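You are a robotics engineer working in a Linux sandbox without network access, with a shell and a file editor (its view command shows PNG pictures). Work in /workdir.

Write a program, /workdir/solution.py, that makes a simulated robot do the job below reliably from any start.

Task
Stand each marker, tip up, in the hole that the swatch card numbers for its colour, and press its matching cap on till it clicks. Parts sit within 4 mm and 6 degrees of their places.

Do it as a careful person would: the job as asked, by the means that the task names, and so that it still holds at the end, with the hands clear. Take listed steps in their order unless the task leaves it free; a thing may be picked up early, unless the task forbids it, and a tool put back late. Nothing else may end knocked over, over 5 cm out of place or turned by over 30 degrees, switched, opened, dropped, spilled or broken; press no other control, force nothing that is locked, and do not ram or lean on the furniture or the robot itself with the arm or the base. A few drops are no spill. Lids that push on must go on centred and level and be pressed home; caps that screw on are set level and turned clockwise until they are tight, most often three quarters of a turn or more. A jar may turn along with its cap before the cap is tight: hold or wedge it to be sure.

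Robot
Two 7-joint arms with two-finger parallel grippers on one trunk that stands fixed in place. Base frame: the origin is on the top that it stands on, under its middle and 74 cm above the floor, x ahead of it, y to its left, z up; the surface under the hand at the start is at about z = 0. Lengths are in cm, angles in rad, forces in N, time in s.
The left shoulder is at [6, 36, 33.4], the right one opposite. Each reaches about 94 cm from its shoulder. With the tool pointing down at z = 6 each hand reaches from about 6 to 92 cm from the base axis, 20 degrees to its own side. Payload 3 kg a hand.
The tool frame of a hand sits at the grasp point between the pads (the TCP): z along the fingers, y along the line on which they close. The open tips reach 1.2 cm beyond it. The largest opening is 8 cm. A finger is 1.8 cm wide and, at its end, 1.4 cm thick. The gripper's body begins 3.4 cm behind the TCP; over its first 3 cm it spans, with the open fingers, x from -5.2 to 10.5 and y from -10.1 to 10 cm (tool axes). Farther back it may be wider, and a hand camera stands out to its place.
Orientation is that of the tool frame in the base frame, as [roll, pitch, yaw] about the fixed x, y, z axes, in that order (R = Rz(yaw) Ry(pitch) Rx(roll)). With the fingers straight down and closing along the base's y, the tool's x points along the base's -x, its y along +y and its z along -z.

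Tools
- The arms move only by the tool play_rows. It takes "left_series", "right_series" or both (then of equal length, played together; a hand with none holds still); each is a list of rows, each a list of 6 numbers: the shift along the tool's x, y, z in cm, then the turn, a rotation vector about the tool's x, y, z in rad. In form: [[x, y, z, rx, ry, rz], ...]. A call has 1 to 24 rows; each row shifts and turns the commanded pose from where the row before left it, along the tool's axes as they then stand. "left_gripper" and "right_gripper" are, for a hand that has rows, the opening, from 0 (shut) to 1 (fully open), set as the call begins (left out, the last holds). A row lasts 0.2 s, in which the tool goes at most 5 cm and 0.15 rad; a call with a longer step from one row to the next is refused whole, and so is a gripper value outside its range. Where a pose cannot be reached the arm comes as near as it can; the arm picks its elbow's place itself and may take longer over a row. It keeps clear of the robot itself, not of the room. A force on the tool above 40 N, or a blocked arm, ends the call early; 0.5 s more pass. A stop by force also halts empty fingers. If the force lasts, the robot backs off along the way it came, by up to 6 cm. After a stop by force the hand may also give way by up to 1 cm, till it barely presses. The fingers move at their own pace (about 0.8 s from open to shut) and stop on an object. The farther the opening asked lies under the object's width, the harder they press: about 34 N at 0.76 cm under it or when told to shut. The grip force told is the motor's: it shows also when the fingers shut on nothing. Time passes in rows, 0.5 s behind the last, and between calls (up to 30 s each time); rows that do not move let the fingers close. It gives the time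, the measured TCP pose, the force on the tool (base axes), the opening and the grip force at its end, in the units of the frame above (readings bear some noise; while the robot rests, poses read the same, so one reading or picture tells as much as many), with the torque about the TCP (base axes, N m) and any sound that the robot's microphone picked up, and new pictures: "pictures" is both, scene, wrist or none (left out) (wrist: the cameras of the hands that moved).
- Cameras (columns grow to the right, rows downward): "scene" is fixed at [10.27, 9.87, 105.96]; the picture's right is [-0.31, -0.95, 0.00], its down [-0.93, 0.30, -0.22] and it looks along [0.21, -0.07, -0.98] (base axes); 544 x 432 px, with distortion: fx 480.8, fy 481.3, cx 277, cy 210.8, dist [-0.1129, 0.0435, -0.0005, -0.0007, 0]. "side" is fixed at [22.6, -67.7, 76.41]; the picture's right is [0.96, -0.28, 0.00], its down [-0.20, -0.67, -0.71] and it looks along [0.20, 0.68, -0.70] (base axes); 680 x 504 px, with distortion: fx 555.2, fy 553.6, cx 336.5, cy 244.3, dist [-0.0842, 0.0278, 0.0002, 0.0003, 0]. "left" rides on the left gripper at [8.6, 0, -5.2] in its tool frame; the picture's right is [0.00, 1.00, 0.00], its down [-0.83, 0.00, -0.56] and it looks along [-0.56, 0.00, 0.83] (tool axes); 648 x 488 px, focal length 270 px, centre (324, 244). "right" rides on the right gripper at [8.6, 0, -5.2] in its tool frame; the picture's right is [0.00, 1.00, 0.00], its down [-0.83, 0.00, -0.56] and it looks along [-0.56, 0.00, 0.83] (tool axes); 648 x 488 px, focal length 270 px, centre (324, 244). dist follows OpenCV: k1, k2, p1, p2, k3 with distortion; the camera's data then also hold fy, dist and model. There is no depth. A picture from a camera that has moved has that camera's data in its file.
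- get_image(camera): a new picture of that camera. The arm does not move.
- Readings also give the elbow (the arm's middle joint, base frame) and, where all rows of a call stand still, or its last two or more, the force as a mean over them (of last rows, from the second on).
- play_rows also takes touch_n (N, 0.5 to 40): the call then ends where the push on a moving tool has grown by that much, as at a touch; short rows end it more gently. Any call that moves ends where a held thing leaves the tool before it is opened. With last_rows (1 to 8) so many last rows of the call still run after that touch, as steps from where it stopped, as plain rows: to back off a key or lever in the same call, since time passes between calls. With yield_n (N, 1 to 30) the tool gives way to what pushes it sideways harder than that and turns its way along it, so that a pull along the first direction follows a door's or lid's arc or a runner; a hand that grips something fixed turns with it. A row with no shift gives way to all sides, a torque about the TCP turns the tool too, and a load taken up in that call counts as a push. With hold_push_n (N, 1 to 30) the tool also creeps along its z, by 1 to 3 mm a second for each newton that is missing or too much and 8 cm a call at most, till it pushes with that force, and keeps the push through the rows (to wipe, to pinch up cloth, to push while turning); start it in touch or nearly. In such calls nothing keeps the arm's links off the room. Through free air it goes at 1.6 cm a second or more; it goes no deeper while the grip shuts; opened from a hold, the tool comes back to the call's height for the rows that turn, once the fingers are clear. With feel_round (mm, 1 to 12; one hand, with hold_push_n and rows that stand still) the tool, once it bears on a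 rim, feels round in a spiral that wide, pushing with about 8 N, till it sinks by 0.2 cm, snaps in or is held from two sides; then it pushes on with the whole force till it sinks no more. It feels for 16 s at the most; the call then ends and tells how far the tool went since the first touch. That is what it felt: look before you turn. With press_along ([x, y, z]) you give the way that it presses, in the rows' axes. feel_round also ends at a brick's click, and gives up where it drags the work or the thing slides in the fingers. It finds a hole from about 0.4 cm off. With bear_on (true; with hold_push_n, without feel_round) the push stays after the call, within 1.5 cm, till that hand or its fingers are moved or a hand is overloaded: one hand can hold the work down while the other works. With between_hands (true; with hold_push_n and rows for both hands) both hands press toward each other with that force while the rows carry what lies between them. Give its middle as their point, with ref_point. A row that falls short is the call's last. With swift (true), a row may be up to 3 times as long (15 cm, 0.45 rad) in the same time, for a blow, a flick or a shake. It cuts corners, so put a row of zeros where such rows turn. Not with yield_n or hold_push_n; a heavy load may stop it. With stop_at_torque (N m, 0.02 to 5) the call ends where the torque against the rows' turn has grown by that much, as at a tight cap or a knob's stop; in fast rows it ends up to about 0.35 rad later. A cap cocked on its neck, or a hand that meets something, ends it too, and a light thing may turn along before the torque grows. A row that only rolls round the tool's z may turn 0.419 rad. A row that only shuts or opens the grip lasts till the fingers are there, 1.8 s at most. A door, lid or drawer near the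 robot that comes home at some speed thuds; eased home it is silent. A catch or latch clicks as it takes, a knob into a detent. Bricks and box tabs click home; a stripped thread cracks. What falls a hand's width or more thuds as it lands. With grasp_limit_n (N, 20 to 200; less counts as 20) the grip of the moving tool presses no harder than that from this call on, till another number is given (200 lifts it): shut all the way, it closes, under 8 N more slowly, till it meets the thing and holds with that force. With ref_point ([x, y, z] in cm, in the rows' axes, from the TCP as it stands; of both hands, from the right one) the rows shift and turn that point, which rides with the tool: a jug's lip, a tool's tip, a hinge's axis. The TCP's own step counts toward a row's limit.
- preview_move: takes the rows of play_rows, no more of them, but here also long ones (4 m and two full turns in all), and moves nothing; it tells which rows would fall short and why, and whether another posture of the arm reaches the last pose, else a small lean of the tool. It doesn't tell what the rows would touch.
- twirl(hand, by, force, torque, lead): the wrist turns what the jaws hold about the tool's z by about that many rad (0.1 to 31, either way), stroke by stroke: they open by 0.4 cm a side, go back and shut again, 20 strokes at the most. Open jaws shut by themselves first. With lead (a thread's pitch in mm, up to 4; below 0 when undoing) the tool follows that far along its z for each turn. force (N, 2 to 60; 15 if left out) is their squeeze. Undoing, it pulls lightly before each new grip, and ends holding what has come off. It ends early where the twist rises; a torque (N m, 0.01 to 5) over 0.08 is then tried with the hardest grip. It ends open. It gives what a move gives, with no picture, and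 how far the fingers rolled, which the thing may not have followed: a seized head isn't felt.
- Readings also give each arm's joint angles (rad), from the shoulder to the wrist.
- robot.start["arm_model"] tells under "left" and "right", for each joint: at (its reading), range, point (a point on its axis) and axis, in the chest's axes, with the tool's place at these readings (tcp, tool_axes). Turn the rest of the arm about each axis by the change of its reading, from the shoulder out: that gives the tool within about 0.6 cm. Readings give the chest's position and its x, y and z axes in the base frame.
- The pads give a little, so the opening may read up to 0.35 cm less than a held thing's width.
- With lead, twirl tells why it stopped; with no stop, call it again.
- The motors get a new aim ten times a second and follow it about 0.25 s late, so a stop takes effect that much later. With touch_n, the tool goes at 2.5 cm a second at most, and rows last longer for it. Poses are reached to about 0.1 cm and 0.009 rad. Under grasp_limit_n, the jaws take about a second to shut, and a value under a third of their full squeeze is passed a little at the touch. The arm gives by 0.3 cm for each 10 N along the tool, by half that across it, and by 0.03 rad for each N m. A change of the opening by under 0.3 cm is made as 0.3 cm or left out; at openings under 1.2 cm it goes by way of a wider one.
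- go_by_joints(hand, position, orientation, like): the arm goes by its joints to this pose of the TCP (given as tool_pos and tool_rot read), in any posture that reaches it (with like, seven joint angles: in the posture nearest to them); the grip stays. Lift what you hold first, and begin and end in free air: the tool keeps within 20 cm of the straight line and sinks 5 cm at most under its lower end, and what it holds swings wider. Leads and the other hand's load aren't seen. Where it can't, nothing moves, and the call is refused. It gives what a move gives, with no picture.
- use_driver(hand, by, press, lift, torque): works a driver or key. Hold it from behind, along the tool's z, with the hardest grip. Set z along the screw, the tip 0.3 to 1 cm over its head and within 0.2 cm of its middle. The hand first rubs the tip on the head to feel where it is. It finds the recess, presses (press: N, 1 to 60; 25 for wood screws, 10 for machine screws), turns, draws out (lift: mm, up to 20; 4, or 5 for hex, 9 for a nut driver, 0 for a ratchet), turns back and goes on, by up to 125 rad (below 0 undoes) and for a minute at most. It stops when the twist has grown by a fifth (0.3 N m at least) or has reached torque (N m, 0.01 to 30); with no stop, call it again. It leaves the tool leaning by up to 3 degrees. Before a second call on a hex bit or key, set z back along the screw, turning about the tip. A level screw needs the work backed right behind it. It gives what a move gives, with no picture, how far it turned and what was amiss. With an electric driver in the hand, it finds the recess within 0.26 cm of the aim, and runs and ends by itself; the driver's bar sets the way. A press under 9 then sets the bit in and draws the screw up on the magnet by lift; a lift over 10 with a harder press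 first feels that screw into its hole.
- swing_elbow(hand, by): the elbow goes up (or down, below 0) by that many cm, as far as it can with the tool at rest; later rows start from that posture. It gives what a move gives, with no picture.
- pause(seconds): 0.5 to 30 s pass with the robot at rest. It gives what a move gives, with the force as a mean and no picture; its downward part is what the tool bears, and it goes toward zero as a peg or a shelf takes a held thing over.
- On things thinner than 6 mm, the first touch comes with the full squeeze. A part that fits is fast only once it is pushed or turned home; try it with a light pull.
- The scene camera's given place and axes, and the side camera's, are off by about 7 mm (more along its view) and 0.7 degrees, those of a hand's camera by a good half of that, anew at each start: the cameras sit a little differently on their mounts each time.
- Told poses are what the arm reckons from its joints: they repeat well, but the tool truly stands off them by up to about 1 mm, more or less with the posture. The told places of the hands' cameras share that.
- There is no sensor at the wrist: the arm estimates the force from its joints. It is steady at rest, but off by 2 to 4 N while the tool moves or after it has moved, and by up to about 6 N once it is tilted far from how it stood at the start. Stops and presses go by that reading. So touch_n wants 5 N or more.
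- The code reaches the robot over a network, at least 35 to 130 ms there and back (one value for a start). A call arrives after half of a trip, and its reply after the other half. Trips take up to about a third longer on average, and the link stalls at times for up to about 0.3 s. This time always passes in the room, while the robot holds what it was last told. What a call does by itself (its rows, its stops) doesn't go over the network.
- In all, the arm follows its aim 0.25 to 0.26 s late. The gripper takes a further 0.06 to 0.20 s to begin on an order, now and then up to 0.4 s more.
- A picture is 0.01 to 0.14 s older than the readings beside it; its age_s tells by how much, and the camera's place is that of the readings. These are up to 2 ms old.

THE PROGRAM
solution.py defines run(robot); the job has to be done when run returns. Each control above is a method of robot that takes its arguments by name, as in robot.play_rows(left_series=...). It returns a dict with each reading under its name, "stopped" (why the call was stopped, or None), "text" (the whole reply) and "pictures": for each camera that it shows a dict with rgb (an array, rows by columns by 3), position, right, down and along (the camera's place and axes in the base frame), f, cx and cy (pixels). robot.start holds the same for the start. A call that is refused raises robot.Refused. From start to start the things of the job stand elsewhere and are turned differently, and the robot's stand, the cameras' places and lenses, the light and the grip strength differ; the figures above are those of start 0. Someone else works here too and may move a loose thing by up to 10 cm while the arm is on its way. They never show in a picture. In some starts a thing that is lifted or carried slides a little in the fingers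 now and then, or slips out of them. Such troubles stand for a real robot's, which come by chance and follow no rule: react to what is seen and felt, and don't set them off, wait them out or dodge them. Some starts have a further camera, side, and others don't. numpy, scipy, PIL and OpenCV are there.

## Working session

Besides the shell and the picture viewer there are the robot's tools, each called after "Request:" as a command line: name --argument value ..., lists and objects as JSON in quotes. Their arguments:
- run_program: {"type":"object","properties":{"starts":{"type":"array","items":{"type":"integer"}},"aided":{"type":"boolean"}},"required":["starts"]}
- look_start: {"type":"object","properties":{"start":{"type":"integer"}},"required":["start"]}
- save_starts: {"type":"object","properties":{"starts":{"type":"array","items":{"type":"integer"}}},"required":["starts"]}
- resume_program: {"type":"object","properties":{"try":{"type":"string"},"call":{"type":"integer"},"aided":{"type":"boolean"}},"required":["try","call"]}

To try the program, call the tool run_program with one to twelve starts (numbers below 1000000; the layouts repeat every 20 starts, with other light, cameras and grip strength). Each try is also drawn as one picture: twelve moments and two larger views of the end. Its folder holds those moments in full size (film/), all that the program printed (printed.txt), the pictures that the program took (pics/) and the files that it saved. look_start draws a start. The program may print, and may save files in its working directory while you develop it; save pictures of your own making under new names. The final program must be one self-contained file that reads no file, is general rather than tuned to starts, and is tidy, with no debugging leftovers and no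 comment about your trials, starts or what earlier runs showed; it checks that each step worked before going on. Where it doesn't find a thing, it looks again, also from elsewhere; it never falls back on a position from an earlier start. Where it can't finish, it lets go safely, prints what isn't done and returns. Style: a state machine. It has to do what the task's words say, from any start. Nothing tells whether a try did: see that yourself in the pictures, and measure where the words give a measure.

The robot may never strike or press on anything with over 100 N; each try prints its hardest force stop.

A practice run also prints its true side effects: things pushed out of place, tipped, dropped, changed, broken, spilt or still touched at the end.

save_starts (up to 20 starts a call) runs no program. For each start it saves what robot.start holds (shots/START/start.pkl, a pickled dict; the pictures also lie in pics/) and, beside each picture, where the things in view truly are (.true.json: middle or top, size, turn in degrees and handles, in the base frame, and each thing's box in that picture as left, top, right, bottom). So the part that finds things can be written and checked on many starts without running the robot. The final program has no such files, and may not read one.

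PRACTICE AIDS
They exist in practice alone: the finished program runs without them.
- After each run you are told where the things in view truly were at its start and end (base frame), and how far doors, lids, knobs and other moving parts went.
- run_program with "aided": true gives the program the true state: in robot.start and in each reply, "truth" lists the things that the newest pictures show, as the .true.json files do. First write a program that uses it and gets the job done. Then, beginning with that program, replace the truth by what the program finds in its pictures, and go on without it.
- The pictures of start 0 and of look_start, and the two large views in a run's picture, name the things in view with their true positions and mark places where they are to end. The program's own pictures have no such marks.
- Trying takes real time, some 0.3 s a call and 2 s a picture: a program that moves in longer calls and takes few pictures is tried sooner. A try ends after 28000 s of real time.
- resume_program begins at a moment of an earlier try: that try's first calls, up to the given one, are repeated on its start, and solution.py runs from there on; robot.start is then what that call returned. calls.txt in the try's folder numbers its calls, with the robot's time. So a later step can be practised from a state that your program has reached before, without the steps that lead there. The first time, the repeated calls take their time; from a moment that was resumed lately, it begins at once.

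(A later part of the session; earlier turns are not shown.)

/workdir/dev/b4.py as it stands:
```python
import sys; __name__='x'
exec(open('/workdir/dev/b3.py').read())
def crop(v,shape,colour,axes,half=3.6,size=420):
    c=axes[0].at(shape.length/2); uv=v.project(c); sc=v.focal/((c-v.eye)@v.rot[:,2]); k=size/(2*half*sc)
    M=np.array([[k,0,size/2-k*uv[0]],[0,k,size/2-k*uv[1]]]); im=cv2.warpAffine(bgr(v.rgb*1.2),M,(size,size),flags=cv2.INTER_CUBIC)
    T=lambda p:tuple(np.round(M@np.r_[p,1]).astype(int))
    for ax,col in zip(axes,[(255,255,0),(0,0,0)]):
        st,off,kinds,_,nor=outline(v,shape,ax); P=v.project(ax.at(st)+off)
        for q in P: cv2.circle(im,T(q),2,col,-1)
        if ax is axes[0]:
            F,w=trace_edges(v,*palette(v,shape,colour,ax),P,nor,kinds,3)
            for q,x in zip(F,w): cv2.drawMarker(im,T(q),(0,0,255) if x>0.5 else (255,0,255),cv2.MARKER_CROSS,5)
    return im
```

```bash
cd /workdir && cat src/h_job.py
```

```text
# ---------------------------------------------------------------- the job

MOST_TRIES = 10             # for each part


class State(Enum):
    SURVEY = auto()         # find the holes, read the card, map the work place and the parts
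    CHOOSE = auto()         # the next part, and how to take it
    SEARCH = auto()         # look for a part that isn't where it was
    APPROACH = auto()       # go over it and look once more
    PICK = auto()
    LAY_DOWN = auto()       # put it where it can be taken properly
    CARRY = auto()          # swing it upright over its place
    STAND = auto()          # a marker into its hole
    PRESS = auto()          # a cap onto its marker
    CONFIRM = auto()        # see that it stayed there
    TAMP = auto()           # push home a cap that sits loose
    RECOVER = auto()        # a move ended early
    REVIEW = auto()         # look over the finished work
    DONE = auto()


class Interrupted(Exception):
    """A move through free air could not be made or did not get there."""


class Job:
    def __init__(self, robot):
        self.arms = [Arm(robot, "left"), Arm(robot, "right")]
        self.place = self.planner = None
        self.markers, self.caps = [], []
        self.parked = set()
        self.part = self.arm = self.grasp = self.grip = self.seat = None
        self.relay = False
        self.views = []
        self.reviews = 0

    def run(self):
        state = State.SURVEY
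        while state is not State.DONE:
            try:
                state = getattr(self, state.name.lower())()
            except Interrupted:
                state = State.RECOVER
        self.finish()

    # -- moving about

    def parking(self, arm):
        beside = 40 if self.place is None else min(46, 47 + arm.side * self.place.middle[1])
        return Pose(np.array([40, arm.side * beside, 36.0]), arm.mirrored(110), 0.0)

    def park(self, arm):
        if arm not in self.parked:
            self.travel(arm, self.parking(arm), alone=False)
            arm.straighten()
            self.parked.add(arm)

    def travel(self, arm, goal, opening=None, alone=True):
        """Up, across and down to goal, with the other arm out of the way."""
        for other in self.arms:
            if alone and other is not arm:
                self.park(other)
        self.parked.discard(arm)
        goal, carrying = arm.wound(goal), self.grip is not None and arm is self.arm
        if self.planner is None:
            corners = [pose.at_height(max(arm.pose.pos[2], goal.pos[2])) for pose in (arm.pose, goal)]
        else:
            held = self.grip.at(np.array([0, self.part.shape.length])) if carrying else None
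            cloud = self.planner.obstacles(self.part if carrying else None)
            corners = self.planner.route(arm, goal, cloud, held, max(arm.width, opening or 0))
        if corners is None or not (np.linalg.norm(corners[0].pos - arm.pose.pos) < 0.1 or arm.move(corners[0])):
            raise Interrupted
        arm.next_opening = opening
        if not all(arm.fly(corner) for corner in corners[1:]):
            raise Interrupted
        if abs(arm.joints[2]) > 0.4:
            arm.straighten()
        if np.linalg.norm(goal.pos - arm.pose.pos) > 0.02:
            self.shift(arm, goal)

    @staticmethod
    def shift(arm, *poses, **options):
        if not arm.move(*poses, **options):
            raise Interrupted

    def look_from(self, arm, pose):
        self.travel(arm, pose, FULL_OPENING)
        return View(arm)

    def held_axis(self):
        return self.grip.from_frame(self.arm.pos, self.arm.rot)

    def let_go(self, axis, rise):
        """Open the fingers a little, so that the part stays at axis, and go straight up."""
        self.arm.set_fingers(self.arm.width + 0.15 + 2 * RELEASE_GAP)
        self.part.axis, self.part.sure, self.grip = axis, False, None
        self.shift(self.arm, self.arm.pose.raised(rise), step=1.5)

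    # -- states

    def survey(self):
        for arm in self.arms:
            self.shift(arm, arm.pose.at_height(38))
        holes = None
        for arm, x, y in ((0, 44, 0), (1, 42, -10), (0, 38, 12), (1, 48, 0)):
            self.views.append(self.look_from(self.arms[arm], camera_pose([x, y, 42], 180, 30)))
            holes = find_holes(self.views[-1])
            if holes is not None:
                break
        else:
            return State.DONE
        card_views = []
        for change in (0, 3, -3):
            middle = holes.mean(axis=0)
            for arm in self.arms:
                card_views.append(self.look_from(arm, camera_pose(middle + [5 + change, arm.side * 8, 31 + change], 180, -22)))
                self.views.append(self.look_from(arm, camera_pose(middle + [5 + change, arm.side * 25, 26], 180, 21)))
                for az, tilt, ahead in ((180, 38, 5), (90, 34, 8), (30, -15, 8), (0, -50, 32)):
                    pose = viewing_pose(middle, arm.mirrored(az), tilt + change, 19, ahead)
                    self.views.append(self.look_from(arm, pose))
            measured = calibrate_cameras(self.views, holes)
            if measured is None:
                continue
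            holes = measured
            balance_colours(self.views, holes)
            for view in card_views:
                view.calibrate()
            card = read_card(card_views, self.views, holes)
            if card is not None:
                self.take_stock(Workplace(self.views, holes, card), self.views + card_views)
                return State.CHOOSE
        return State.DONE

    def take_stock(self, place, views):
        self.place = place
        self.markers = [Part(MARKER, colour, hole) for colour, hole in zip(place.card.colours, place.card.holes)]
        self.caps = [Part(CAP, marker.colour, marker.hole, marker) for marker in self.markers]
        parts = self.markers + self.caps
        for part in parts:
            locate(place, part, views)
        place.map_fixtures(self.views, np.concatenate([np.zeros((0, 3))] + [p.points() for p in parts if p.axis]))
        self.planner = Planner(place, self.arms, parts)

    def choose(self):
        """Row by row, the near one first, since the hand reaches in over the far one."""
        planner = self.planner
        left = [part for part in self.markers + self.caps if not part.home and part.tries < MOST_TRIES]
        for self.part in left:
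            if not self.part.sure:
                return State.SEARCH
        left.sort(key=lambda part: abs((part.axis.end - self.place.middle) @ self.place.axes[1]))
        # Standing markers leave the hand less room, so caps that would be shut in are moved first.
        early = [part for part in left if part.marker and not part.marker.home and not planner.can_wait(part)]
        steps = [(early, partial(planner.moving_grasp), True)]
        for turn in range(4):
            due = [part for part in left if planner.turn(part) == turn and (part.marker is None or part.marker.home)]
            for least in (0.35, TIGHTEST):
                steps += [(due, partial(planner.working_grasp, least=least), False),
                          (due, partial(planner.moving_grasp, least=least), True)]
        for parts, plan, self.relay in steps:
            for self.part in parts:
                self.grasp = plan(self.part)
                if self.grasp:
                    self.arm = self.grasp.arm
                    return State.APPROACH
        return State.REVIEW

    def search(self):
        part, place = self.part, self.place
        part.tries += 1
        sweep = [place.middle + [x, y, 0] @ np.vstack([place.axes, UP]) - BLOCK_HEIGHT * UP
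                 for x, y in ((12, 0), (8, 28), (8, -28), (-12, 0), (-10, 24), (-10, -24))]
        last = None
        while not part.sure and sweep:
            fresh = part.axis is not None and (last is None or np.linalg.norm(part.axis.end - last) > 2)
            last = None if part.axis is None else part.axis.end
            spot = part.axis.at(part.shape.length / 2) if fresh else sweep.pop(0)
            views = []
            for arm, pose in islice(self.planner.viewpoints(spot, 24 if fresh else 32), 3 if fresh else 2):
                views.append(self.look_from(arm, pose))
                if len(views) > 1:
                    locate(place, part, views)
                    if part.sure:
                        break
            for other in self.markers + self.caps:
                if not other.home and other is not part:
                    locate(place, other, views)
        if not part.sure:
            part.tries += MOST_TRIES // 2
        return State.CHOOSE

    def approach(self):
        part, arm, grasp = self.part, self.arm, self.grasp
        part.tries += 1
        part.failures.append((grasp, 3.0))
        self.travel(arm, grasp.pose.raised(HOVER), grasp.opening)
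        part.failures.pop()
        axis, support = fit_resting(part, View(arm))
        pinch = (grasp.pose.pos - part.axis.end) @ part.axis.way
        moved, turned = axis.at(pinch) - part.axis.at(pinch), hue_gap(heading_of(axis.way), heading_of(part.axis.way))
        if support < WELL_SUPPORTED or np.linalg.norm(moved) > 0.6 or abs(turned) > 10:
            part.sure = False
            return State.SEARCH
        part.axis, pose = axis, grasp.pose.shifted(moved * [1, 1, 0])
        self.grasp = grasp._replace(pose=pose._replace(az=pose.az + turned))
        return State.PICK

    def pick(self):
        part, arm, grasp = self.part, self.arm, self.grasp
        self.shift(arm, grasp.pose.raised(HOVER - 2.5))
        blocked = arm.feel(grasp.pose) and arm.pos[2] > grasp.pose.pos[2] + 0.2
        if not blocked:
            arm.set_fingers(0.0)
        if blocked or not -0.45 < arm.width - grasp.width < 0.35:
            arm.set_fingers(grasp.opening)
            self.shift(arm, arm.pose.raised(HOVER))
            part.sure = False
            part.failures.append((grasp, 0.45))
            return State.SEARCH
        self.grip = grasp.grip
        self.shift(arm, arm.pose.raised(3), step=1.0)
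        return State.LAY_DOWN if self.relay else State.CARRY

    def lay_down(self):
        arm = self.arm
        spot = self.planner.lay_by(self.part, arm, self.grip, arm.width)
        pose = spot or self.grasp.pose
        self.travel(arm, pose.raised(4))
        arm.feel(pose)
        self.let_go(self.held_axis(), 5)
        return State.CHOOSE

    def check_hold(self):
        """Look at the part in the fingers and bring the grip up to date. Gives the view."""
        view = View(self.arm)
        grip, support = fit_held(self.part, view, self.grip)
        if support > 0.4:
            self.grip = grip
        return view

    def over_seat(self, end):
        return upright_pose(self.grip, end, self.seat.az)

    def carry(self):
        part, arm, planner = self.part, self.arm, self.planner
        self.seat = planner.seating(part, arm, self.grip, planner.obstacles(part, part.marker))
        if self.seat is None:
            return State.LAY_DOWN
        self.travel(arm, self.seat.raised(9.5))
        self.views = [self.check_hold()]
        return State.STAND if part.shape is MARKER else State.PRESS

    def sight_hole(self, view):
        """The part's hole, as this view sees it and the free ones round it."""
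        holes = self.place.holes
        free = [i for i in range(HOLE_COUNT) if not any(m.home and m.hole == i for m in self.markers)]
        offsets = [view.at_height(pixel, holes[0, 2]) - holes[free[i]] for i, pixel in spot_holes(view, holes[free], 0.5).items()]
        return holes[self.part.hole] + (np.median(offsets, axis=0) if offsets else 0)

    def stand(self):
        arm, hole = self.arm, self.place.holes[self.part.hole]
        for _ in range(5):
            self.shift(arm, self.over_seat(hole + 1.6 * UP), step=2.0)
            hole = self.sight_hole(self.check_hold())
            self.shift(arm, self.over_seat(hole + 0.9 * UP))
            arm.feel(self.over_seat(hole - (HOLE_DEPTH + 0.3) * UP), step=0.3)
            if self.held_axis().end[2] < hole[2] - 2.2:
                self.let_go(self.planner.seat(self.part), 6)
                return State.CONFIRM
            self.shift(arm, arm.pose.raised(hole[2] + 1.6 - self.held_axis().end[2]), step=1.0)
        return State.LAY_DOWN

    def press(self):
        arm, marker = self.arm, self.part.marker
        foot = self.planner.seat(marker).end
        for _ in range(4):
            self.shift(arm, self.over_seat(marker.axis.at(MARKER.length) + 1.6 * UP), step=2.0)
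            self.views = [self.views[0], self.check_hold()]
            axis, support = fit_standing(marker, self.views, marker.axis, foot)
            if support > 0.3:
                marker.axis = axis
            tip = marker.axis.at(MARKER.length)
            self.shift(arm, self.over_seat(tip + 0.7 * UP))
            arm.clicked = False
            seat = np.array([*foot[:2], marker.axis.end[2] + CAP_SEAT])
            if not arm.feel(self.over_seat(tip - 1.6 * UP), step=0.3):
                arm.feel(self.over_seat(seat + 0.5 * UP), step=0.3)
            if self.held_axis().end[2] < seat[2] + 1.2:
                for force in (20, 33):
                    if not arm.clicked:
                        arm.feel(self.over_seat(seat - 1.8 * UP), force, step=0.12)
                self.let_go(Axis(seat, UP), 4.5)
                return State.CONFIRM
            self.shift(arm, arm.pose.raised(tip[2] + 6 - self.held_axis().end[2]), step=1.0)
            self.views = [self.check_hold()]
        return State.LAY_DOWN

    def confirm(self):
        part = self.part
        seat, foot = self.planner.seat(part), self.planner.seat(part.marker or part).end
        axis, support = fit_standing(part, [View(self.arm)], part.axis, foot)
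        if support < 0.35 or np.linalg.norm(axis.end - seat.end) > 2:
            return State.SEARCH
        part.axis = axis
        if part.shape is CAP and not self.arm.clicked:
            return State.TAMP
        part.home = part.sure = True
        return State.CHOOSE

    def tamp(self):
        cap, arm = self.part, self.arm
        pose = Pose(cap.axis.at(CAP.length) + finger_reach(0) * UP, 180.0, 0.0)
        self.travel(arm, pose.raised(2.5), 0.0)
        arm.feel(pose.raised(-1), step=0.3)
        arm.feel(arm.pose.raised(-2), 32, step=0.12)
        self.shift(arm, arm.pose.raised(5))
        cap.home = cap.sure = True
        return State.CHOOSE

    def recover(self):
        if self.planner is None or self.part is None:
            return State.DONE
        part, arm = self.part, self.arm
        part.tries += 1
        if self.grip is not None and arm.width < 0.5:
            part.axis, self.grip = self.held_axis(), None
            part.axis = Axis(np.array([*part.axis.end[:2], self.place.mat_z + 0.7]), direction(0.0))
            part.sure = False
        if self.grip is None:
            return State.CHOOSE
        return State.LAY_DOWN if part.tries < 2 * MOST_TRIES else State.DONE

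    def review(self):
        return State.DONE

    def finish(self):
        for arm in self.arms:
            self.park(arm)
        if self.planner is None:
            print("Not done: the block and the swatch card could not be made out.")
        for part in self.markers + self.caps:
            if not part.home:
                print(f"Not done: the {part.shape.name} of hue {part.colour.hue:.0f} degrees is not in its place.")


def run(robot):
    Job(robot).run()
```

```bash
cd /workdir && cat src/e_scene.py; cat dev/build.sh dev/rec.py dev/trace.py; ls dev; ls
```

```text
# ---------------------------------------------------------------- the swatch card

Card = namedtuple("Card", "colours holes middle right up half_width half_height")


def balance_colours(views, holes):
    """Set each camera's gains so that the mat beyond the block looks grey."""
    mat = plane_grid(holes.mean(axis=0) + [12, 0, -BLOCK_HEIGHT], 4, 12, 0.4).reshape(-1, 3)
    for arm in dict.fromkeys(view.arm for view in views):
        seen = [sample(view.raw, view.project(mat[view.shows(mat)])) for view in views if view.arm is arm]
        shares = np.concatenate(seen) + 1
        arm.gains = 1 / np.median(shares / shares.mean(axis=1, keepdims=True), axis=0)
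    for view in views:
        view.calibrate()


def spot_swatches(view):
    """The solid squares of colour in a picture: (colour, middle pixel), or None unless there is one a hole."""
    hue, saturation = hue_and_saturation(view.rgb)
    vivid = (saturation > 0.33) & ~(wooden(view.rgb) & (saturation < 0.6)) & (view.unblocked > 0)
    swatches = []
    for rows, columns in blobs(cv2.morphologyEx(vivid.astype(np.uint8), cv2.MORPH_OPEN, np.ones((19, 19))), 600):
        pixels = np.column_stack([columns, rows]).astype(np.float32)
        sides = cv2.minAreaRect(pixels)[1]
        if len(pixels) > 0.8 * np.prod(sides) and max(sides) < 1.6 * min(sides):
            colour = hue_and_saturation(np.median(view.rgb[rows, columns], axis=0))
            swatches.append((Colour(*map(float, colour)), pixels.mean(axis=0)))
    return swatches if len(swatches) == HOLE_COUNT else None


def meeting_point(eyes, rays):
    across = np.eye(3) - rays[:, :, None] * rays[:, None, :]
    return np.linalg.solve(across.sum(axis=0), np.einsum("nij,nj->i", across, eyes))


def glyph(view, middle, down, right, half_height, half_width):
    """The tallest dark figure in an upright window, scaled to a set size and contrast; or None."""
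    grid = plane_grid(middle, half_height, half_width, half_height / 40, down, right)
    if not view.shows(grid).all():
        return None
    light = view.colours(grid).max(axis=-1)
    paper, ink = np.quantile(light, [0.7, 0.03])
    dark = ramp(light, paper, ink)
    figures = blobs(dark > 0.5, 60)
    if ink > 0.75 * paper or not figures:
        return None
    rows, columns = max(figures, key=lambda figure: np.ptp(figure[0]))
    scale = 32 / (np.ptp(rows) + 1)
    column = (columns.min() + columns.max()) / 2
    figure = np.zeros(dark.shape, np.uint8)
    figure[rows, columns] = 1
    warp = np.array([[scale, 0, 16 - scale * column], [0, scale, 4 - scale * rows.min()]])
    patch = cv2.warpAffine(dark * cv2.dilate(figure, disc(2)), warp, (32, 40))
    patch = cv2.GaussianBlur(patch, (0, 0), 1.0).ravel()
    return unit(patch - patch.mean())


def hole_glyphs(views, holes):
    """The number written beside each hole, on the side that it is read from; or None."""
    along = unit(holes[HOLE_COUNT // 2 - 1] - holes[0])
    down = np.cross(along, UP) * np.sign(np.cross(along, UP) @ -holes[0])
    glyphs = []
    for hole in holes:
        middle = hole + 1.95 * down
        sharpest = sorted(views, key=lambda view: np.linalg.norm(view.eye - hole) / view.steepness(hole))[:4]
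        seen = [glyph(view, middle, down, np.cross(UP, down), 1.1, 0.9) for view in sharpest]
        seen = [g for g in seen if g is not None]
        if not seen:
            return None
        glyphs.append(unit(np.mean(seen, axis=0)))
    return np.array(glyphs)


def read_card(card_views, views, holes):
    """Each swatch's colour and the hole that bears the same number, and where the card stands; or None."""
    sightings = [(view, spot_swatches(view)) for view in card_views]
    sightings = [(view, swatches) for view, swatches in sightings if swatches]
    numbers = hole_glyphs(views, holes)
    if len(sightings) < 2 or numbers is None:
        return None
    colours, middles = [], []
    for colour, _ in sightings[0][1]:
        same = [min(swatches, key=lambda s: abs(hue_gap(s[0].hue, colour.hue))) for _, swatches in sightings]
        rays = np.array([view.rays(pixel) for (view, _), (_, pixel) in zip(sightings, same)])
        middles.append(meeting_point(np.array([view.eye for view, _ in sightings]), rays))
        colours.append(Colour(colour.hue + np.mean([hue_gap(c.hue, colour.hue) for c, _ in same]),
                              np.mean([c.saturation for c, _ in same])))
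    middles = np.array(middles)
    middle = middles.mean(axis=0)
    normal = np.linalg.svd(middles - middle)[2][2]
    normal *= np.sign(normal @ (card_views[0].eye - middle))
    right = unit(np.cross(UP, normal))
    up = np.cross(normal, right)
    gaps = np.linalg.norm(middles[:, None] - middles, axis=-1)
    pitch = gaps[gaps > 0].min()
    fit = np.zeros((HOLE_COUNT, HOLE_COUNT))
    for (view, _), (i, swatch) in product(sightings, enumerate(middles)):
        number = glyph(view, swatch - 0.42 * pitch * right, -up, right, 0.32 * pitch, 0.16 * pitch)
        if number is not None:
            fit[i] += numbers @ number / len(sightings)
    swatch_order, hole_order = linear_sum_assignment(-fit)
    if np.abs((middles - middle) @ normal).max() > 1 or fit[swatch_order, hole_order].min() < 0.4:
        return None
    return Card(colours, hole_order, middle - 0.15 * pitch * right, right, up,
                np.abs((middles - middle) @ right).max() + 0.65 * pitch, np.abs((middles - middle) @ up).max() + pitch)


def on_card(card, view, points):
    """Which of these points the view sees against the card, or would see behind it."""
    normal, rays = np.cross(card.right, card.up), points - view.eye
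    reach = ((card.middle - view.eye) @ normal) / np.minimum(rays @ normal, -1e-6)
    hits = view.eye + rays * reach[..., None] - card.middle
    return (np.abs(hits @ card.right) < card.half_width) & (np.abs(hits @ card.up) < card.half_height) & (
        hits[..., 2] + card.middle[2] > 0)


# ---------------------------------------------------------------- the work place

PEG_HEIGHT = 1.3
RAIL_HEIGHT = 0.8
CLUTTER_HEIGHT = 6.0
ROOM_BESIDE_MAT = 27.0


def agreed(views, grid, is_so, is_not):
    """The points of a grid where some view finds colours that pass is_so, and none finds any that pass is_not."""
    some, none = np.zeros(grid.shape[:-1], bool), np.ones(grid.shape[:-1], bool)
    for view in views:
        seen, rgb = view.shows(grid) & (view.steepness(grid) > 0.55), view.colours(grid)
        some |= seen & is_so(rgb)
        none &= ~(seen & is_not(rgb))
    return (some & none).astype(np.uint8)


def columns(tops, floor, spacing):
    """Points that fill the space from these tops down to the floor."""
    levels = np.arange(0, tops[:, 2].max(initial=0) - floor, spacing)
    points = (tops[:, None] - levels[:, None] * UP).reshape(-1, 3)
    return points[points[:, 2] > floor]


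class Workplace:
    """What stays where it is: table, mat, block, rails, pegs, card and whatever lies beside the mat."""

    def __init__(self, views, holes, card):
        self.holes, self.card = holes, card
        self.middle = holes.mean(axis=0)
        self.mat_z = self.middle[2] - BLOCK_HEIGHT
        self.table_z = self.mat_z - MAT_THICKNESS
        along = unit(holes[HOLE_COUNT // 2 - 1] - holes[0])
        along *= np.sign(along[1])
        self.axes = np.array([np.cross(along, UP), along])
        self.mat = self.find_mat(views)
        self.block = self.find_block(views)
        self.points = np.zeros((0, 3))

    def level(self, z, cell):
        """A level grid over the whole work place."""
        return plane_grid(np.array([*(self.middle + 4 * self.axes[0])[:2], z]), 28, 58, cell, *self.axes)

    def rectangle(self, grid, mask):
        """The bounds, along the block's axes, of the patch that lies most about the block."""
        near = np.linalg.norm((grid - self.middle)[..., :2], axis=-1) < 14
        patch = max(blobs(mask, 1), key=lambda blob: near[blob].sum())
        return np.quantile(grid[patch] @ self.axes.T, [0.002, 0.998], axis=0)

    def find_mat(self, views):
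        grid = self.level(self.mat_z, 0.25)
        votes = sum(view.shows(grid) * ~on_card(self.card, view, grid) * view.steepness(grid).clip(0) ** 4
                    * (neutral(view.colours(grid)) - 0.5) for view in views)
        return self.rectangle(grid, cv2.morphologyEx((votes > 0).astype(np.uint8), cv2.MORPH_OPEN, disc(4)))

    def find_block(self, views):
        grid = self.level(self.middle[2], 0.2)
        wood = agreed(views, grid, wooden, lambda rgb: neutral(rgb) > 0.5) * (self.beyond(self.mat, grid) < -1.5)
        wood = cv2.morphologyEx(wood, cv2.MORPH_CLOSE, disc(2))
        return self.rectangle(grid, cv2.morphologyEx(wood, cv2.MORPH_OPEN, disc(4))) + [[-0.15], [0.15]]

    def beyond(self, bounds, points):
        """How far these points are outside a rectangle; below 0 inside."""
        spread = points @ self.axes.T
        return np.maximum(bounds[0] - spread, spread - bounds[1]).max(axis=-1)

    def floor(self, points):
        return np.where(self.beyond(self.mat, points) < 0, self.mat_z, self.table_z)

    def walls(self, points):
        """How far these points keep from where walls may be: behind the card and well beside the mat."""
        behind = (self.card.middle + self.card.half_height * self.card.up) @ self.axes[0] + 1.0
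        return -self.beyond([[-np.inf, self.mat[0, 1] - ROOM_BESIDE_MAT], [behind, self.mat[1, 1] + ROOM_BESIDE_MAT]], points)

    def edge(self, bounds, z, spacing):
        (x0, y0), (x1, y1) = bounds
        corners = np.array([(x0, y0), (x0, y1), (x1, y1), (x1, y0), (x0, y0)]) @ self.axes + z * UP
        return np.concatenate([np.linspace(a, b, int(np.linalg.norm(b - a) / spacing)) for a, b in zip(corners, corners[1:])])

    def map_fixtures(self, views, lying):
        """Gather points on all that a hand could run into, apart from the parts, whose points are given."""
        coarse = self.level(self.middle[2], 1.0)
        card = plane_grid(self.card.middle, self.card.half_height, self.card.half_width, 0.8, self.card.up, self.card.right)
        card = card.reshape(-1, 3) + 0.4 * np.cross(self.card.right, self.card.up)
        self.points = np.concatenate([
            self.edge(self.mat, self.mat_z - 0.1, 0.5), coarse[self.beyond(self.block, coarse) < 0],
            columns(self.edge(self.block, self.middle[2], 0.5), self.mat_z, 0.7), card[card[:, 2] > self.table_z],
            self.woodwork(views, lying), self.clutter(views)])

    def woodwork(self, views, lying):
        """The rails and pegs on the mat."""
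        cell = 0.15
        grid = self.level(self.mat_z + 0.7, cell)
        wood = agreed(views, grid, wooden, lambda rgb: neutral(rgb) > 0.8)
        wood &= (self.beyond(self.mat, grid) < -1.5) & (self.beyond(self.block, grid) > 0.2)
        covered = np.zeros_like(wood)
        cells = np.round((lying - grid[0, 0]) @ self.axes.T / cell).astype(int)
        covered[tuple(np.clip(cells, 0, np.array(wood.shape) - 1).T)] = 1
        wood &= 1 - cv2.dilate(covered, disc(2))
        wood = cv2.morphologyEx(wood, cv2.MORPH_OPEN, np.ones((2, 2)))
        wood = cv2.dilate(cv2.morphologyEx(wood, cv2.MORPH_CLOSE, np.ones((1, int(3.4 / cell) | 1))), disc(1))
        points = [np.zeros((0, 3))]
        for rows, cols in blobs(wood, 1):
            if max(np.ptp(rows), np.ptp(cols)) * cell < 1.6:
                ring = grid[rows, cols].mean(axis=0) + 0.42 * direction(np.arange(0, 360, 45.0))
                points.append(columns(ring + (PEG_HEIGHT - 0.7) * UP, self.mat_z, 0.45))
            else:
                keep = cols % 3 == 0
                points.append(grid[rows[keep], cols[keep]] + (RAIL_HEIGHT - 0.7) * UP)
        return np.concatenate(points)

    def clutter(self, views):
        """A mound over whatever covers the table beside the mat."""
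        grid = self.level(self.table_z + 1.5, 0.5)
        other = agreed(views, grid, lambda rgb: ~wooden(rgb), wooden)
        other = cv2.morphologyEx(other, cv2.MORPH_CLOSE, disc(2)) * (self.beyond(self.mat, grid) > 1.5)
        other &= ~on_card(self.card, views[0], grid)
        other = cv2.dilate(cv2.morphologyEx(other, cv2.MORPH_OPEN, disc(3)), disc(1))
        rise = np.minimum(0.5 * cv2.distanceTransform(other, cv2.DIST_L2, 3), CLUTTER_HEIGHT - 1.5)
        return (grid + rise[..., None] * UP)[::2, ::2][other[::2, ::2] > 0]
#!/bin/bash
cd /workdir; cat src/[a-z]_*.py > solution.py
if [ "$1" = dev ]; then cat dev/rec.py dev/trace.py >> solution.py; fi
python3 -c "import ast;ast.parse(open('solution.py').read())" && wc -l solution.py

# ---- practice only: records every call
import pickle as _pickle, time as _time, traceback as _tb
class _Recorder:
    def __init__(s, robot):
        s._r=robot; s.Refused=robot.Refused; s.start=robot.start; s.log=[('start',{},s._slim(robot.start))]; s.truth=robot.start.get('truth')
    def _slim(s,rep):
        d=dict(rep); d['pictures']={c:{k:v for k,v in p.items() if k!='rgb'} for c,p in rep.get('pictures',{}).items()}
        return d
    def __getattr__(s,name):
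        f=getattr(s._r,name)
        def call(**kw):
            try: rep=f(**kw)
            except s.Refused as e:
                s.log.append((name,kw,{'refused':str(e)})); print('REFUSED',name,e); raise
            s.log.append((name,kw,s._slim(rep)))
            if rep.get('truth') is not None: s.truth=rep['truth']
            return rep
        return call
_run=run
def run(robot):
    r=_Recorder(robot); t=_time.time(); c=_time.process_time()
    try: _run(r)
    except Exception: print(_tb.format_exc())
    finally:
        _pickle.dump(r.log,open('log.pkl','wb')); print('calls',len(r.log),'wall',round(_time.time()-t),'cpu',round(_time.process_time()-c))

# ---- practice only: trace
_T=open('trace.txt','w',buffering=1); _N='teal blue green yellow orange red pink violet'.split(); _H=(183,228,108,52,22,1,339,276); _R=[None]
np.set_printoptions(precision=2,suppress=True,linewidth=250)
def _k(p): return min(range(8),key=lambda i:abs(hue_gap(p.colour.hue,_H[i])))
def _nm(p): return '-' if p is None else p.shape.name[0]+_N[_k(p)]
def _log(*a): print('%4d %5.0f'%(len(_R[0].log)-1,_R[0].log[-1][2].get('t',0) or 0),*a,file=_T)
def _err(p,ax):
    T=[t for t in (_R[0].truth or []) if t['name']==('broad marker' if p.shape is MARKER else 'marker cap')]
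    if not T or ax is None: return ''
    c=ax.at(p.shape.length/2); t=min(T,key=lambda t:np.linalg.norm(c-t['centre']))
    return 'err %s tilt %.0f/%s'%(c-t['centre'],np.degrees(np.arccos(abs(ax.way[2]))),t.get('tilt'))
def _F(p): return '(%.1f,%.1f,%.1f az%.0f t%.0f)'%(*p.pos,p.az,p.tilt)
def _wrap_state(name):
    f=getattr(Job,name)
    def g(s):
        _R[0]=s.arms[0].robot; _R[0].job=s; c=_time.process_time()
        try: r=f(s)
        except Interrupted:
            _log(name.upper(),_nm(s.part),'INTERRUPTED',[(a.stopped,_F(a.pose),a.width) for a in s.arms],_tb.format_exc().split('\n')[-6].strip()); raise
        x=''
        if name=='choose' and r is State.APPROACH: x='%s %s open %.1f st %.1f %s'%(s.arm.name,_F(s.grasp.pose),s.grasp.opening,-s.grasp.grip.end@s.grasp.grip.way,'RELAY' if s.relay else '')
        if name in('pick','stand','press','carry','lay_down'): x='w %.2f click %s'%(s.arm.width,s.arm.clicked)
        if name=='search': x='sure %s %s'%(s.part.sure,_err(s.part,s.part.axis))
        if name=='survey' and s.planner: x='unsure %s worst %s'%([_nm(p) for p in s.markers+s.caps if not p.sure],s.place.middle)
        _log(name.upper(),_nm(s.part),'->',r.name,x,'cpu %.0f'%(_time.process_time()-c)); return r
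    setattr(Job,name,g)
for _s in State:
    if _s is not State.DONE: _wrap_state(_s.name.lower())
def _wrap_fit(name):
    f=globals()[name]
    def g(part,view,*a,**k):
        r=f(part,view,*a,**k); ax=r[0]
        if name=='fit_held':
            d=ax.end-a[0].end; ax=ax.from_frame(view.tool_pos,view.tool_rot); x='dend %s dang %.1f'%(d,np.degrees(np.linalg.norm(r[0].way-a[0].way)))
        elif name=='fit_resting': x='moved %s'%(ax.at(3.)-part.axis.at(3.))
        else: x='end %s top %s'%(ax.end,ax.at(part.shape.length))
        _log('   ',name,_nm(part),'sup %.2f'%r[1],x,_err(part,ax)); return r
    globals()[name]=g
for _n in('fit_resting','fit_held','fit_standing'): _wrap_fit(_n)
_feel=Arm.feel
def _f2(s,pose,force=6.0,step=0.5):
    r=_feel(s,pose,force,step); _log('    feel',force,'touch' if r else 'free','left',s.pos-pose.pos,'F',s.force,'click' if s.clicked else '',s.stopped if s.stopped and 'touch' not in str(s.stopped) else ''); return r
Arm.feel=_f2
b1.py
b2.py
b3.py
b4.py
b5.py
b6.py
b7.py
b8.py
b9.py
base.py
bench.py
build.sh
cal8.pkl
cal_009_start20.pkl
cal_009_start22.pkl
cal_009_start23.pkl
cal_009_start24.pkl
e0.npy
e1.py
e2.py
e3.py
e4.py
e5.py
kin.py
lib.py
m1.png
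m2.png
m_held.png
m_slid.png
m_stand.png
mont.py
o1.txt
o2.txt
p1.py
p2.py
p3.py
rec.py
s1.py
scenes0.png
scenes12.png
scenes18.png
scenes6.png
show.py
src_v9
t1.py
t2.py
t3.py
t4.py
t5.py
t6.py
trace.py
v1.py
v2.py
v3.py
v4.py
v5.py
v6.py
v7.py
dev
pics
runs
shots
solution.py
src
start0
```

```bash
cd /workdir && cat dev/bench.py dev/b3.py dev/b6.py dev/p2.py dev/show.py dev/lib.py
```

```text
exec(open('/workdir/dev/lib.py').read())
import re
HUES=(183,228,108,52,22,1,339,276)
def load_run(name):
    r=Rec('runs/'+name); f=f'dev/cal_{name}.pkl'; ids=r.ids()
    if not os.path.exists(f):
        V=[r.view(i) for i in ids[:13]]; cards=[V[1],V[7]]; V=[v for v in V if v not in cards]
        H=calibrate_cameras(V,find_holes(V[0])); balance_colours(V,H)
        for v in cards: v.calibrate()
        C=read_card(cards,V,H); P=Workplace(V,H,C)
        pickle.dump((H,{n:(a.mount,a.gains) for n,a in r.arms.items()},[tuple(c) for c in C.colours],tuple(C)[1:],P.mat,P.block),open(f,'wb'))
    H,m,cols,rest,mat,block=pickle.load(open(f,'rb'))
    for n,a in r.arms.items(): a.mount,a.gains=m[n]
    C=Card([Colour(*c) for c in cols],*rest)
    P=Workplace.__new__(Workplace); P.holes,P.card,P.middle=H,C,H.mean(0); P.mat_z=P.middle[2]-BLOCK_HEIGHT; P.table_z=P.mat_z-MAT_THICKNESS
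    al=unit(H[3]-H[0]); al*=np.sign(al[1]); P.axes=np.array([np.cross(al,UP),al]); P.mat,P.block=mat,block; P.points=np.zeros((0,3))
    r.place=P; r.parts={}
    for c,h in zip(C.colours,C.holes):
        n=NAMES[min(range(8),key=lambda i:abs(hue_gap(c.hue,HUES[i])))]
        r.parts['m'+n]=Part(MARKER,c,h); r.parts['c'+n]=Part(CAP,c,h,r.parts['m'+n])
    r.fits=[(int(m[1]),m[2],m[3],m[0]) for m in re.finditer(r'^ *(\d+) +\d+ +(fit_\w+) (\w+) .*$',open(r.d+'/trace.txt').read(),re.M)]
    return r
def truths(v,shape): return [t for t in v.truth if t['name']==('broad marker' if shape is MARKER else 'marker cap')]
def nearest(v,shape,p): return min(truths(v,shape),key=lambda t:np.linalg.norm(np.array(t['centre'])-p))
R9=['009_start20','009_start22','009_start23','009_start24']
# lying caps and markers in SEARCH view pairs
exec(open('/workdir/dev/bench.py').read())
rng=np.random.default_rng(0)
def true_axis(t,shape,sg=1):
    w=sg*(direction(t['yaw']-90.)*np.sin(np.radians(t['tilt']))+UP*np.cos(np.radians(t['tilt']))); return Axis(np.array(t['centre'])-w*shape.length/2,w)
def pairs(r):
    L=open(r.d+'/trace.txt').read().split('\n'); ids=r.ids(); out=[]
    for a,b in zip(L,L[1:]):
        m=re.match(r' *(\d+) +\d+ SEARCH (\w+) -> CHOOSE sure True',b)
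        if m: out.append((m[2],[i for i in ids if int(a.split()[0])<i<=int(m[1])][-3:]))
    return out
def identify(r,V,n):
    p=r.parts[n]; T=[true_axis(t,p.shape,sg) for t in truths(V[-1],p.shape) if t['tilt']>60 for sg in(1,-1)]
    sc=[np.sort([likeness(v,p.shape,p.colour,*t)[0] for v in V])[-2:].mean() for t in T]
    return (T[int(np.argmax(sc))],max(sc)) if T else (None,0)
if __name__=='__main__':
  E=[]
  for name in sys.argv[1:] or R9:
    r=load_run(name)
    for n,I in pairs(r):
        V=[r.view(i) for i in I]; p=r.parts[n]; A,sc=identify(r,V,n)
        if sc<0.3: print('?',name,I,n,sc); continue
        p.axis=None; p.sure=False
        if p.marker:
            M,s2=identify(r,V,'m'+n[1:]); p.marker.axis=M if s2>0.4 else Axis(r.place.holes[p.hole]-3.65*UP,UP)
        locate(r.place,p,V)
        if p.axis is None: print(name,I,n,'not found'); continue
        L=p.shape.length/2; e=p.axis.at(L)-A.at(L); dt=np.degrees(np.arcsin(p.axis.way[2])-np.arcsin(A.way[2])); dh=hue_gap(heading_of(p.axis.way),heading_of(A.way))
        E.append([*e,dt,dh,n[0]=='m'])
        if abs(dt)>3 or not p.flat or not p.sure or np.abs(e).max()>0.25: print(name,I,n,p.sure,p.flat,e,'dtilt %.0f dh %.0f'%(dt,dh),A.at(L))
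  E=np.array(E)
  for k in(0,1): e=E[E[:,-1]==k]; print(len(e),e.mean(0),e.std(0))
# held and standing
__name__='x'; exec(open('/workdir/dev/b4.py').read())
import collections
mode=sys.argv[1]; S=collections.defaultdict(list); ims=[]
for name in sys.argv[2:] or R9:
    r=load_run(name); P=Planner.__new__(Planner); P.place=r.place
    for i,kind,n,line in r.fits:
        p=r.parts[n]; L=p.shape.length/2
        if kind=='fit_held' and mode in('held','slid'):
            v=r.view(i); t=nearest(v,p.shape,v.tool_pos); c=np.array(t['centre']); st=v.tool_pos[2]-c[2]+L
            e=c-L*UP+rng.normal(0,.05,3)
            if t['tilt']>3: e=np.array([c[0],c[1],c[2]-L]); e[0]=(v.tool_pos+v.tool_rot@[0.3,0,0.55])[0] if 0 else e[0]
            g=Axis(e,UP)
            if mode=='slid':
                if t['tilt']>2: continue
                sw=np.radians(rng.uniform(-15,15)); w=np.array([np.sin(sw),0,np.cos(sw)]); sl=rng.uniform(-2,2) if n[0]=='m' else rng.uniform(-1,1)
                g=Axis(g.at(st)-(st+sl)*w,w)
            g=g.in_frame(v.tool_pos,v.tool_rot); g=Axis(g.end*[1,0,1],unit(g.way*[1,0,1]))
            a,sup=fit_held(p,v,g); a=a.from_frame(v.tool_pos,v.tool_rot); err=a.at(L)-c; tl=np.degrees(np.arccos(a.way[2]))
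            S[n[0]+('T' if t['tilt']>3 else '')].append([*err,tl-t['tilt'],sup])
            if sup<0.55 or np.abs(err).max()>0.25 or abs(tl-t["tilt"])>4: print(name,i,n,'sup %.2f'%sup,err,'tilt %.0f/%d'%(tl,t['tilt'])); ims.append(crop(v,p.shape,p.colour,[a],L*1.3))
        if kind=='fit_standing' and mode=='stand':
            v=r.view(i); seat=P.seat(p); t=nearest(v,p.shape,seat.at(L)); c=np.array(t['centre']); a,sup=fit_standing(p,v,seat); err=a.at(L)-c
            there=np.linalg.norm(c-seat.at(L))<1; tl=np.degrees(np.arccos(a.way[2]))
            S[n[0]+('' if there else 'absent')].append([*err,tl-t['tilt'],sup])
            if (sup<0.7 or np.abs(err).max()>0.2) or not there: print(name,i,n,there,'sup %.2f'%sup,err,'tilt %.0f/%d'%(tl,t['tilt'])); ims.append(crop(v,MARKER_IN_HOLE if n[0]=='m' else CAP,p.colour,[a],L*1.3))
for k,e in S.items(): e=np.array(e); print(k,len(e),e.mean(0),e.std(0),'min sup %.2f'%e[:,-1].min())
if ims: mont(ims[:12],'dev/m_%s.png'%mode,4,1.0)
exec(open("/workdir/dev/p1.py").read().split("\nif __name__")[0])
BASE=world(3)
def layout(s):
    r,V,W0,M0,K0=BASE; T=pickle.load(open(f'shots/{s}/start.pkl','rb')).get('truth')
    if T is None:
        best={}
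        for f in glob.glob(f'shots/{s}/pics/*.true.json'):
            d=json.load(open(f)); d=d if isinstance(d,list) else d['things']
            if len(d)>len(best): best=d
        T=best
    T=[t for t in T if 'marker' in t['name']]
    if len(T)!=16: print(s,'only',len(T)); return None
    d=np.mean([t['centre'] for t in T[:8]],0)-np.mean([t['centre'] for t in r.start['truth'][:8]],0); d[2]=0
    W=copy.copy(W0); W.holes=W0.holes+d; W.middle=W0.middle+d; W.points=W0.points+d; W.mat=W0.mat+d@W.axes.T; W.block=W0.block+d@W.axes.T; W.card=W0.card._replace(middle=W0.card.middle+d)
    M=[Part(MARKER,m.colour,m.hole) for m in M0]; K=[Part(CAP,m.colour,m.hole,m) for m in M]
    for p,t,n in zip(M+K,T,NAMES*2):
        p.axis=tru(t,p.shape); p.name=n; p.sure=True
        if t['tilt']!=90:
            w=p.axis.way; c=np.array(t['centre']); up=1 if W.beyond(W.mat,c+w)<W.beyond(W.mat,c-w) else -1; a=np.radians(abs(90-t['tilt'])); w=w*np.cos(a)+up*np.sin(a)*UP; p.axis=Axis(c-w*p.shape.length/2,w)
    j=Job(r)
    for a in j.arms: a.pose=Pose(np.array([40.,a.side*36,36]),180.,0.)
    j.place=W; j.markers,j.caps=M,K; j.planner=Planner(W,j.arms,M+K); return j
F=lambda p:'%.0f,%.0f,%.0f,%.0f,%.0f'%(*p.pos,p.az,p.tilt)
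def sim(j,verbose=False):
    out=[]; P=j.planner
    while j.choose() is State.APPROACH:
        p,g=j.part,j.grasp; p.tries+=1; room=P.room(g.pose,g.opening,P.obstacles(p))
        def go(goal,held=None):
            a=g.arm; cs=P.route(a,a.wound(goal),P.obstacles(p if held is not None else None),held,g.opening)
            if cs is None: out.append('NR(%s %s %s>%s)'%(p.name[:2],a.name[0],F(a.pose),F(a.wound(goal))))
            
            a.pose=a.wound(goal)
        for o in j.arms:
            if o is not g.arm:
                if o not in j.parked and P.route(o,j.parking(o),P.obstacles(),None,3) is None: out.append('NP(%s %s)'%(o.name[0],F(o.pose)))
                o.pose=j.parking(o); j.parked.add(o)
        j.parked.discard(g.arm)
        go(g.pose.raised(HOVER)); g.arm.pose=g.pose.raised(3); held=g.grip.at(np.array([0,p.shape.length]))
        if j.relay:
            pose=P.lay_by(p,g.arm,g.grip,g.width); a=g.grip.from_frame(pose.pos,pose.rot); go(pose.raised(4),held)
            out.append('[%s%s]'%(p.name[:2],' %.2f'%room if room<.35 else '')); p.axis=a
        else:
            seat=P.seating(p,g.arm,g.grip,P.obstacles(p,p.marker)); r2=P.room(seat,2.3,P.obstacles(p,p.marker))
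            if verbose or room<0.4 or r2<0.4: out.append('%s%s %s t%.0f s%.1f r%.2f az%.0f r%.2f;'%(p.shape.name[0],p.name[:3],g.arm.name[0],g.pose.tilt,-g.grip.end@g.grip.way,room,seat.az,r2))
            go(seat.raised(9.5),held); g.arm.pose=seat.raised(5); p.axis=P.seat(p); p.home=True
    return out,[(p.name,p.shape.name,(p.axis.at(2.3)-j.place.middle).round(1),round(heading_of(-p.axis.way))) for p in j.markers+j.caps if not p.home]
if __name__=='__main__':
  for s in map(int,sys.argv[1:]):
    j=layout(s)
    if j is None: continue
    t=time.time(); out,left=sim(j); print(s,'%.0fs'%(time.time()-t),' '.join(out),'LEFT' if left else '',left,flush=True)
# usage: show.py run cols scale call...   (call numbers as in trace.txt)
import sys,pickle,glob,os
sys.path.insert(0,'/workdir/dev'); from mont import mont
import cv2
d='runs/'+sys.argv[1]; log=pickle.load(open(d+'/log.pkl','rb')); ids=[i for i,l in enumerate(log) if l[0]=='get_image']
fs=sorted((f for f in glob.glob(d+'/pics/*.png') if not os.path.basename(f).startswith('000_')),key=lambda f:int(os.path.basename(f).split('_')[0]))
ims=[]
for c in sys.argv[4:]:
    im=cv2.imread(fs[ids.index(int(c))]); cv2.putText(im,c,(5,22),0,0.8,(0,255,255),2); ims.append(im)
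mont(ims,'dev/m1.png',int(sys.argv[2]),float(sys.argv[3]))
import glob,pickle,sys,os,time
import numpy as np, cv2
np.set_printoptions(precision=2,suppress=True,linewidth=200)
for _f in sorted(glob.glob('/workdir/src/[a-z]_*.py')): exec(compile(open(_f).read(),_f,'exec'))
sys.path.insert(0,'/workdir/dev'); from mont import mont
NAMES='teal blue green yellow orange red pink violet'.split()
class Rec:
    """views of a recorded run"""
    def __init__(s,d):
        s.d=d; s.log=pickle.load(open(d+'/log.pkl','rb')); s.start=s.log[0][2]
        s.arms={n:Arm(s,n) for n in('left','right')}
    def file(s,i):
        fs=sorted((f for f in glob.glob(s.d+'/pics/*.png') if not os.path.basename(f).startswith('000_')),key=lambda f:int(os.path.basename(f).split('_')[0]))
        return fs[s.ids().index(i)]
    def get_image(s,camera):
        p=dict(s.log[s.i][2]['pictures'][camera]); p['rgb']=cv2.imread(s.file(s.i))[...,::-1].copy()
        return {'pictures':{camera:p}}
    def view(s,i):
        a=s.arms[s.log[i][1]['camera']]; j=i
        while a.name+'_tool_pos' not in s.log[j][2]: j-=1
        a.read(s.log[j][2]); s.i=i; v=View(a); v.i=i; v.truth=s.log[i][2].get('truth'); return v
    def ids(s): return [i for i,l in enumerate(s.log) if l[0]=='get_image']
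    def views(s): return [s.view(i) for i in s.ids()]
def bgr(a): return np.clip(a[...,::-1],0,255).astype(np.uint8).copy()
S8=[1,3,5,7,8,10,12,13,14,16,17,19]
```

```bash
cd /workdir && export OMP_NUM_THREADS=1; (timeout 500 python3 dev/b3.py > dev/o1.txt 2>&1 &) ; timeout 500 python3 dev/b6.py stand 2>&1 | tail -30; sleep 20; cat dev/o1.txt; ls runs
```

```text
009_start20 143 mviolet True sup 0.64 [-0.11 -0.01  0.02] tilt 0/0
009_start20 648 corange False sup 0.24 [12.18  1.71 14.1 ] tilt 5/90
009_start20 740 morange True sup 0.92 [-0.47  0.02 -0.11] tilt 3/5
009_start20 748 corange False sup 0.11 [2.13 0.29 5.77] tilt 1/0
009_start20 934 cred False sup 0.25 [ 2.13 -4.76  7.24] tilt 0/0
009_start20 1030 mred True sup 0.94 [-0.5   0.09 -0.04] tilt 2/5
009_start20 1038 cred False sup 0.21 [ 1.06 -0.24  7.26] tilt 0/0
009_start20 1161 mgreen True sup 0.56 [-0.2  -0.04  0.01] tilt 0/0
009_start20 1459 cteal False sup 0.18 [ 7.15 -0.28  7.11] tilt 2/0
009_start20 1518 cyellow False sup 0.23 [2.57 0.58 7.19] tilt 3/0
009_start20 1660 mblue True sup 0.59 [-0.1   0.05 -0.01] tilt 0/0
009_start20 1668 cblue False sup 0.17 [ 1.89 -0.18  7.42] tilt 0/0
009_start22 159 mviolet True sup 0.57 [ 0.03 -0.03 -0.06] tilt 0/0
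009_start22 990 mred True sup 0.88 [-0.2   0.03 -0.07] tilt 0/0
009_start22 1102 mblue True sup 0.66 [-0.15  0.07 -0.04] tilt 0/0
009_start22 1150 mgreen True sup 0.54 [-0.15  0.02 -0.05] tilt 0/0
009_start24 201 mviolet True sup 0.63 [-0.04  0.04  0.05] tilt 0/0
009_start24 1197 mgreen True sup 0.61 [-0.11  0.05 -0.04] tilt 0/0
m 64 [-0.12  0.02 -0.03  0.18  0.84] [0.09 0.03 0.04 0.58 0.11] min sup 0.54
cabsent 7 [  4.16  -0.41   8.01 -11.15   0.2 ] [ 3.76  1.89  2.54 30.14  0.04] min sup 0.11
c 10 [ 0.   -0.02 -0.05  0.53  0.95] [0.05 0.04 0.05 0.24 0.03] min sup 0.89
002_start0
003_start0
004_start0
005_start0
006_start0
007_start0
008_start1
008_start10
008_start12
008_start13
008_start14
008_start16
008_start17
008_start19
008_start3
008_start5
008_start7
008_start8
009_start20
009_start22
009_start23
009_start24
```

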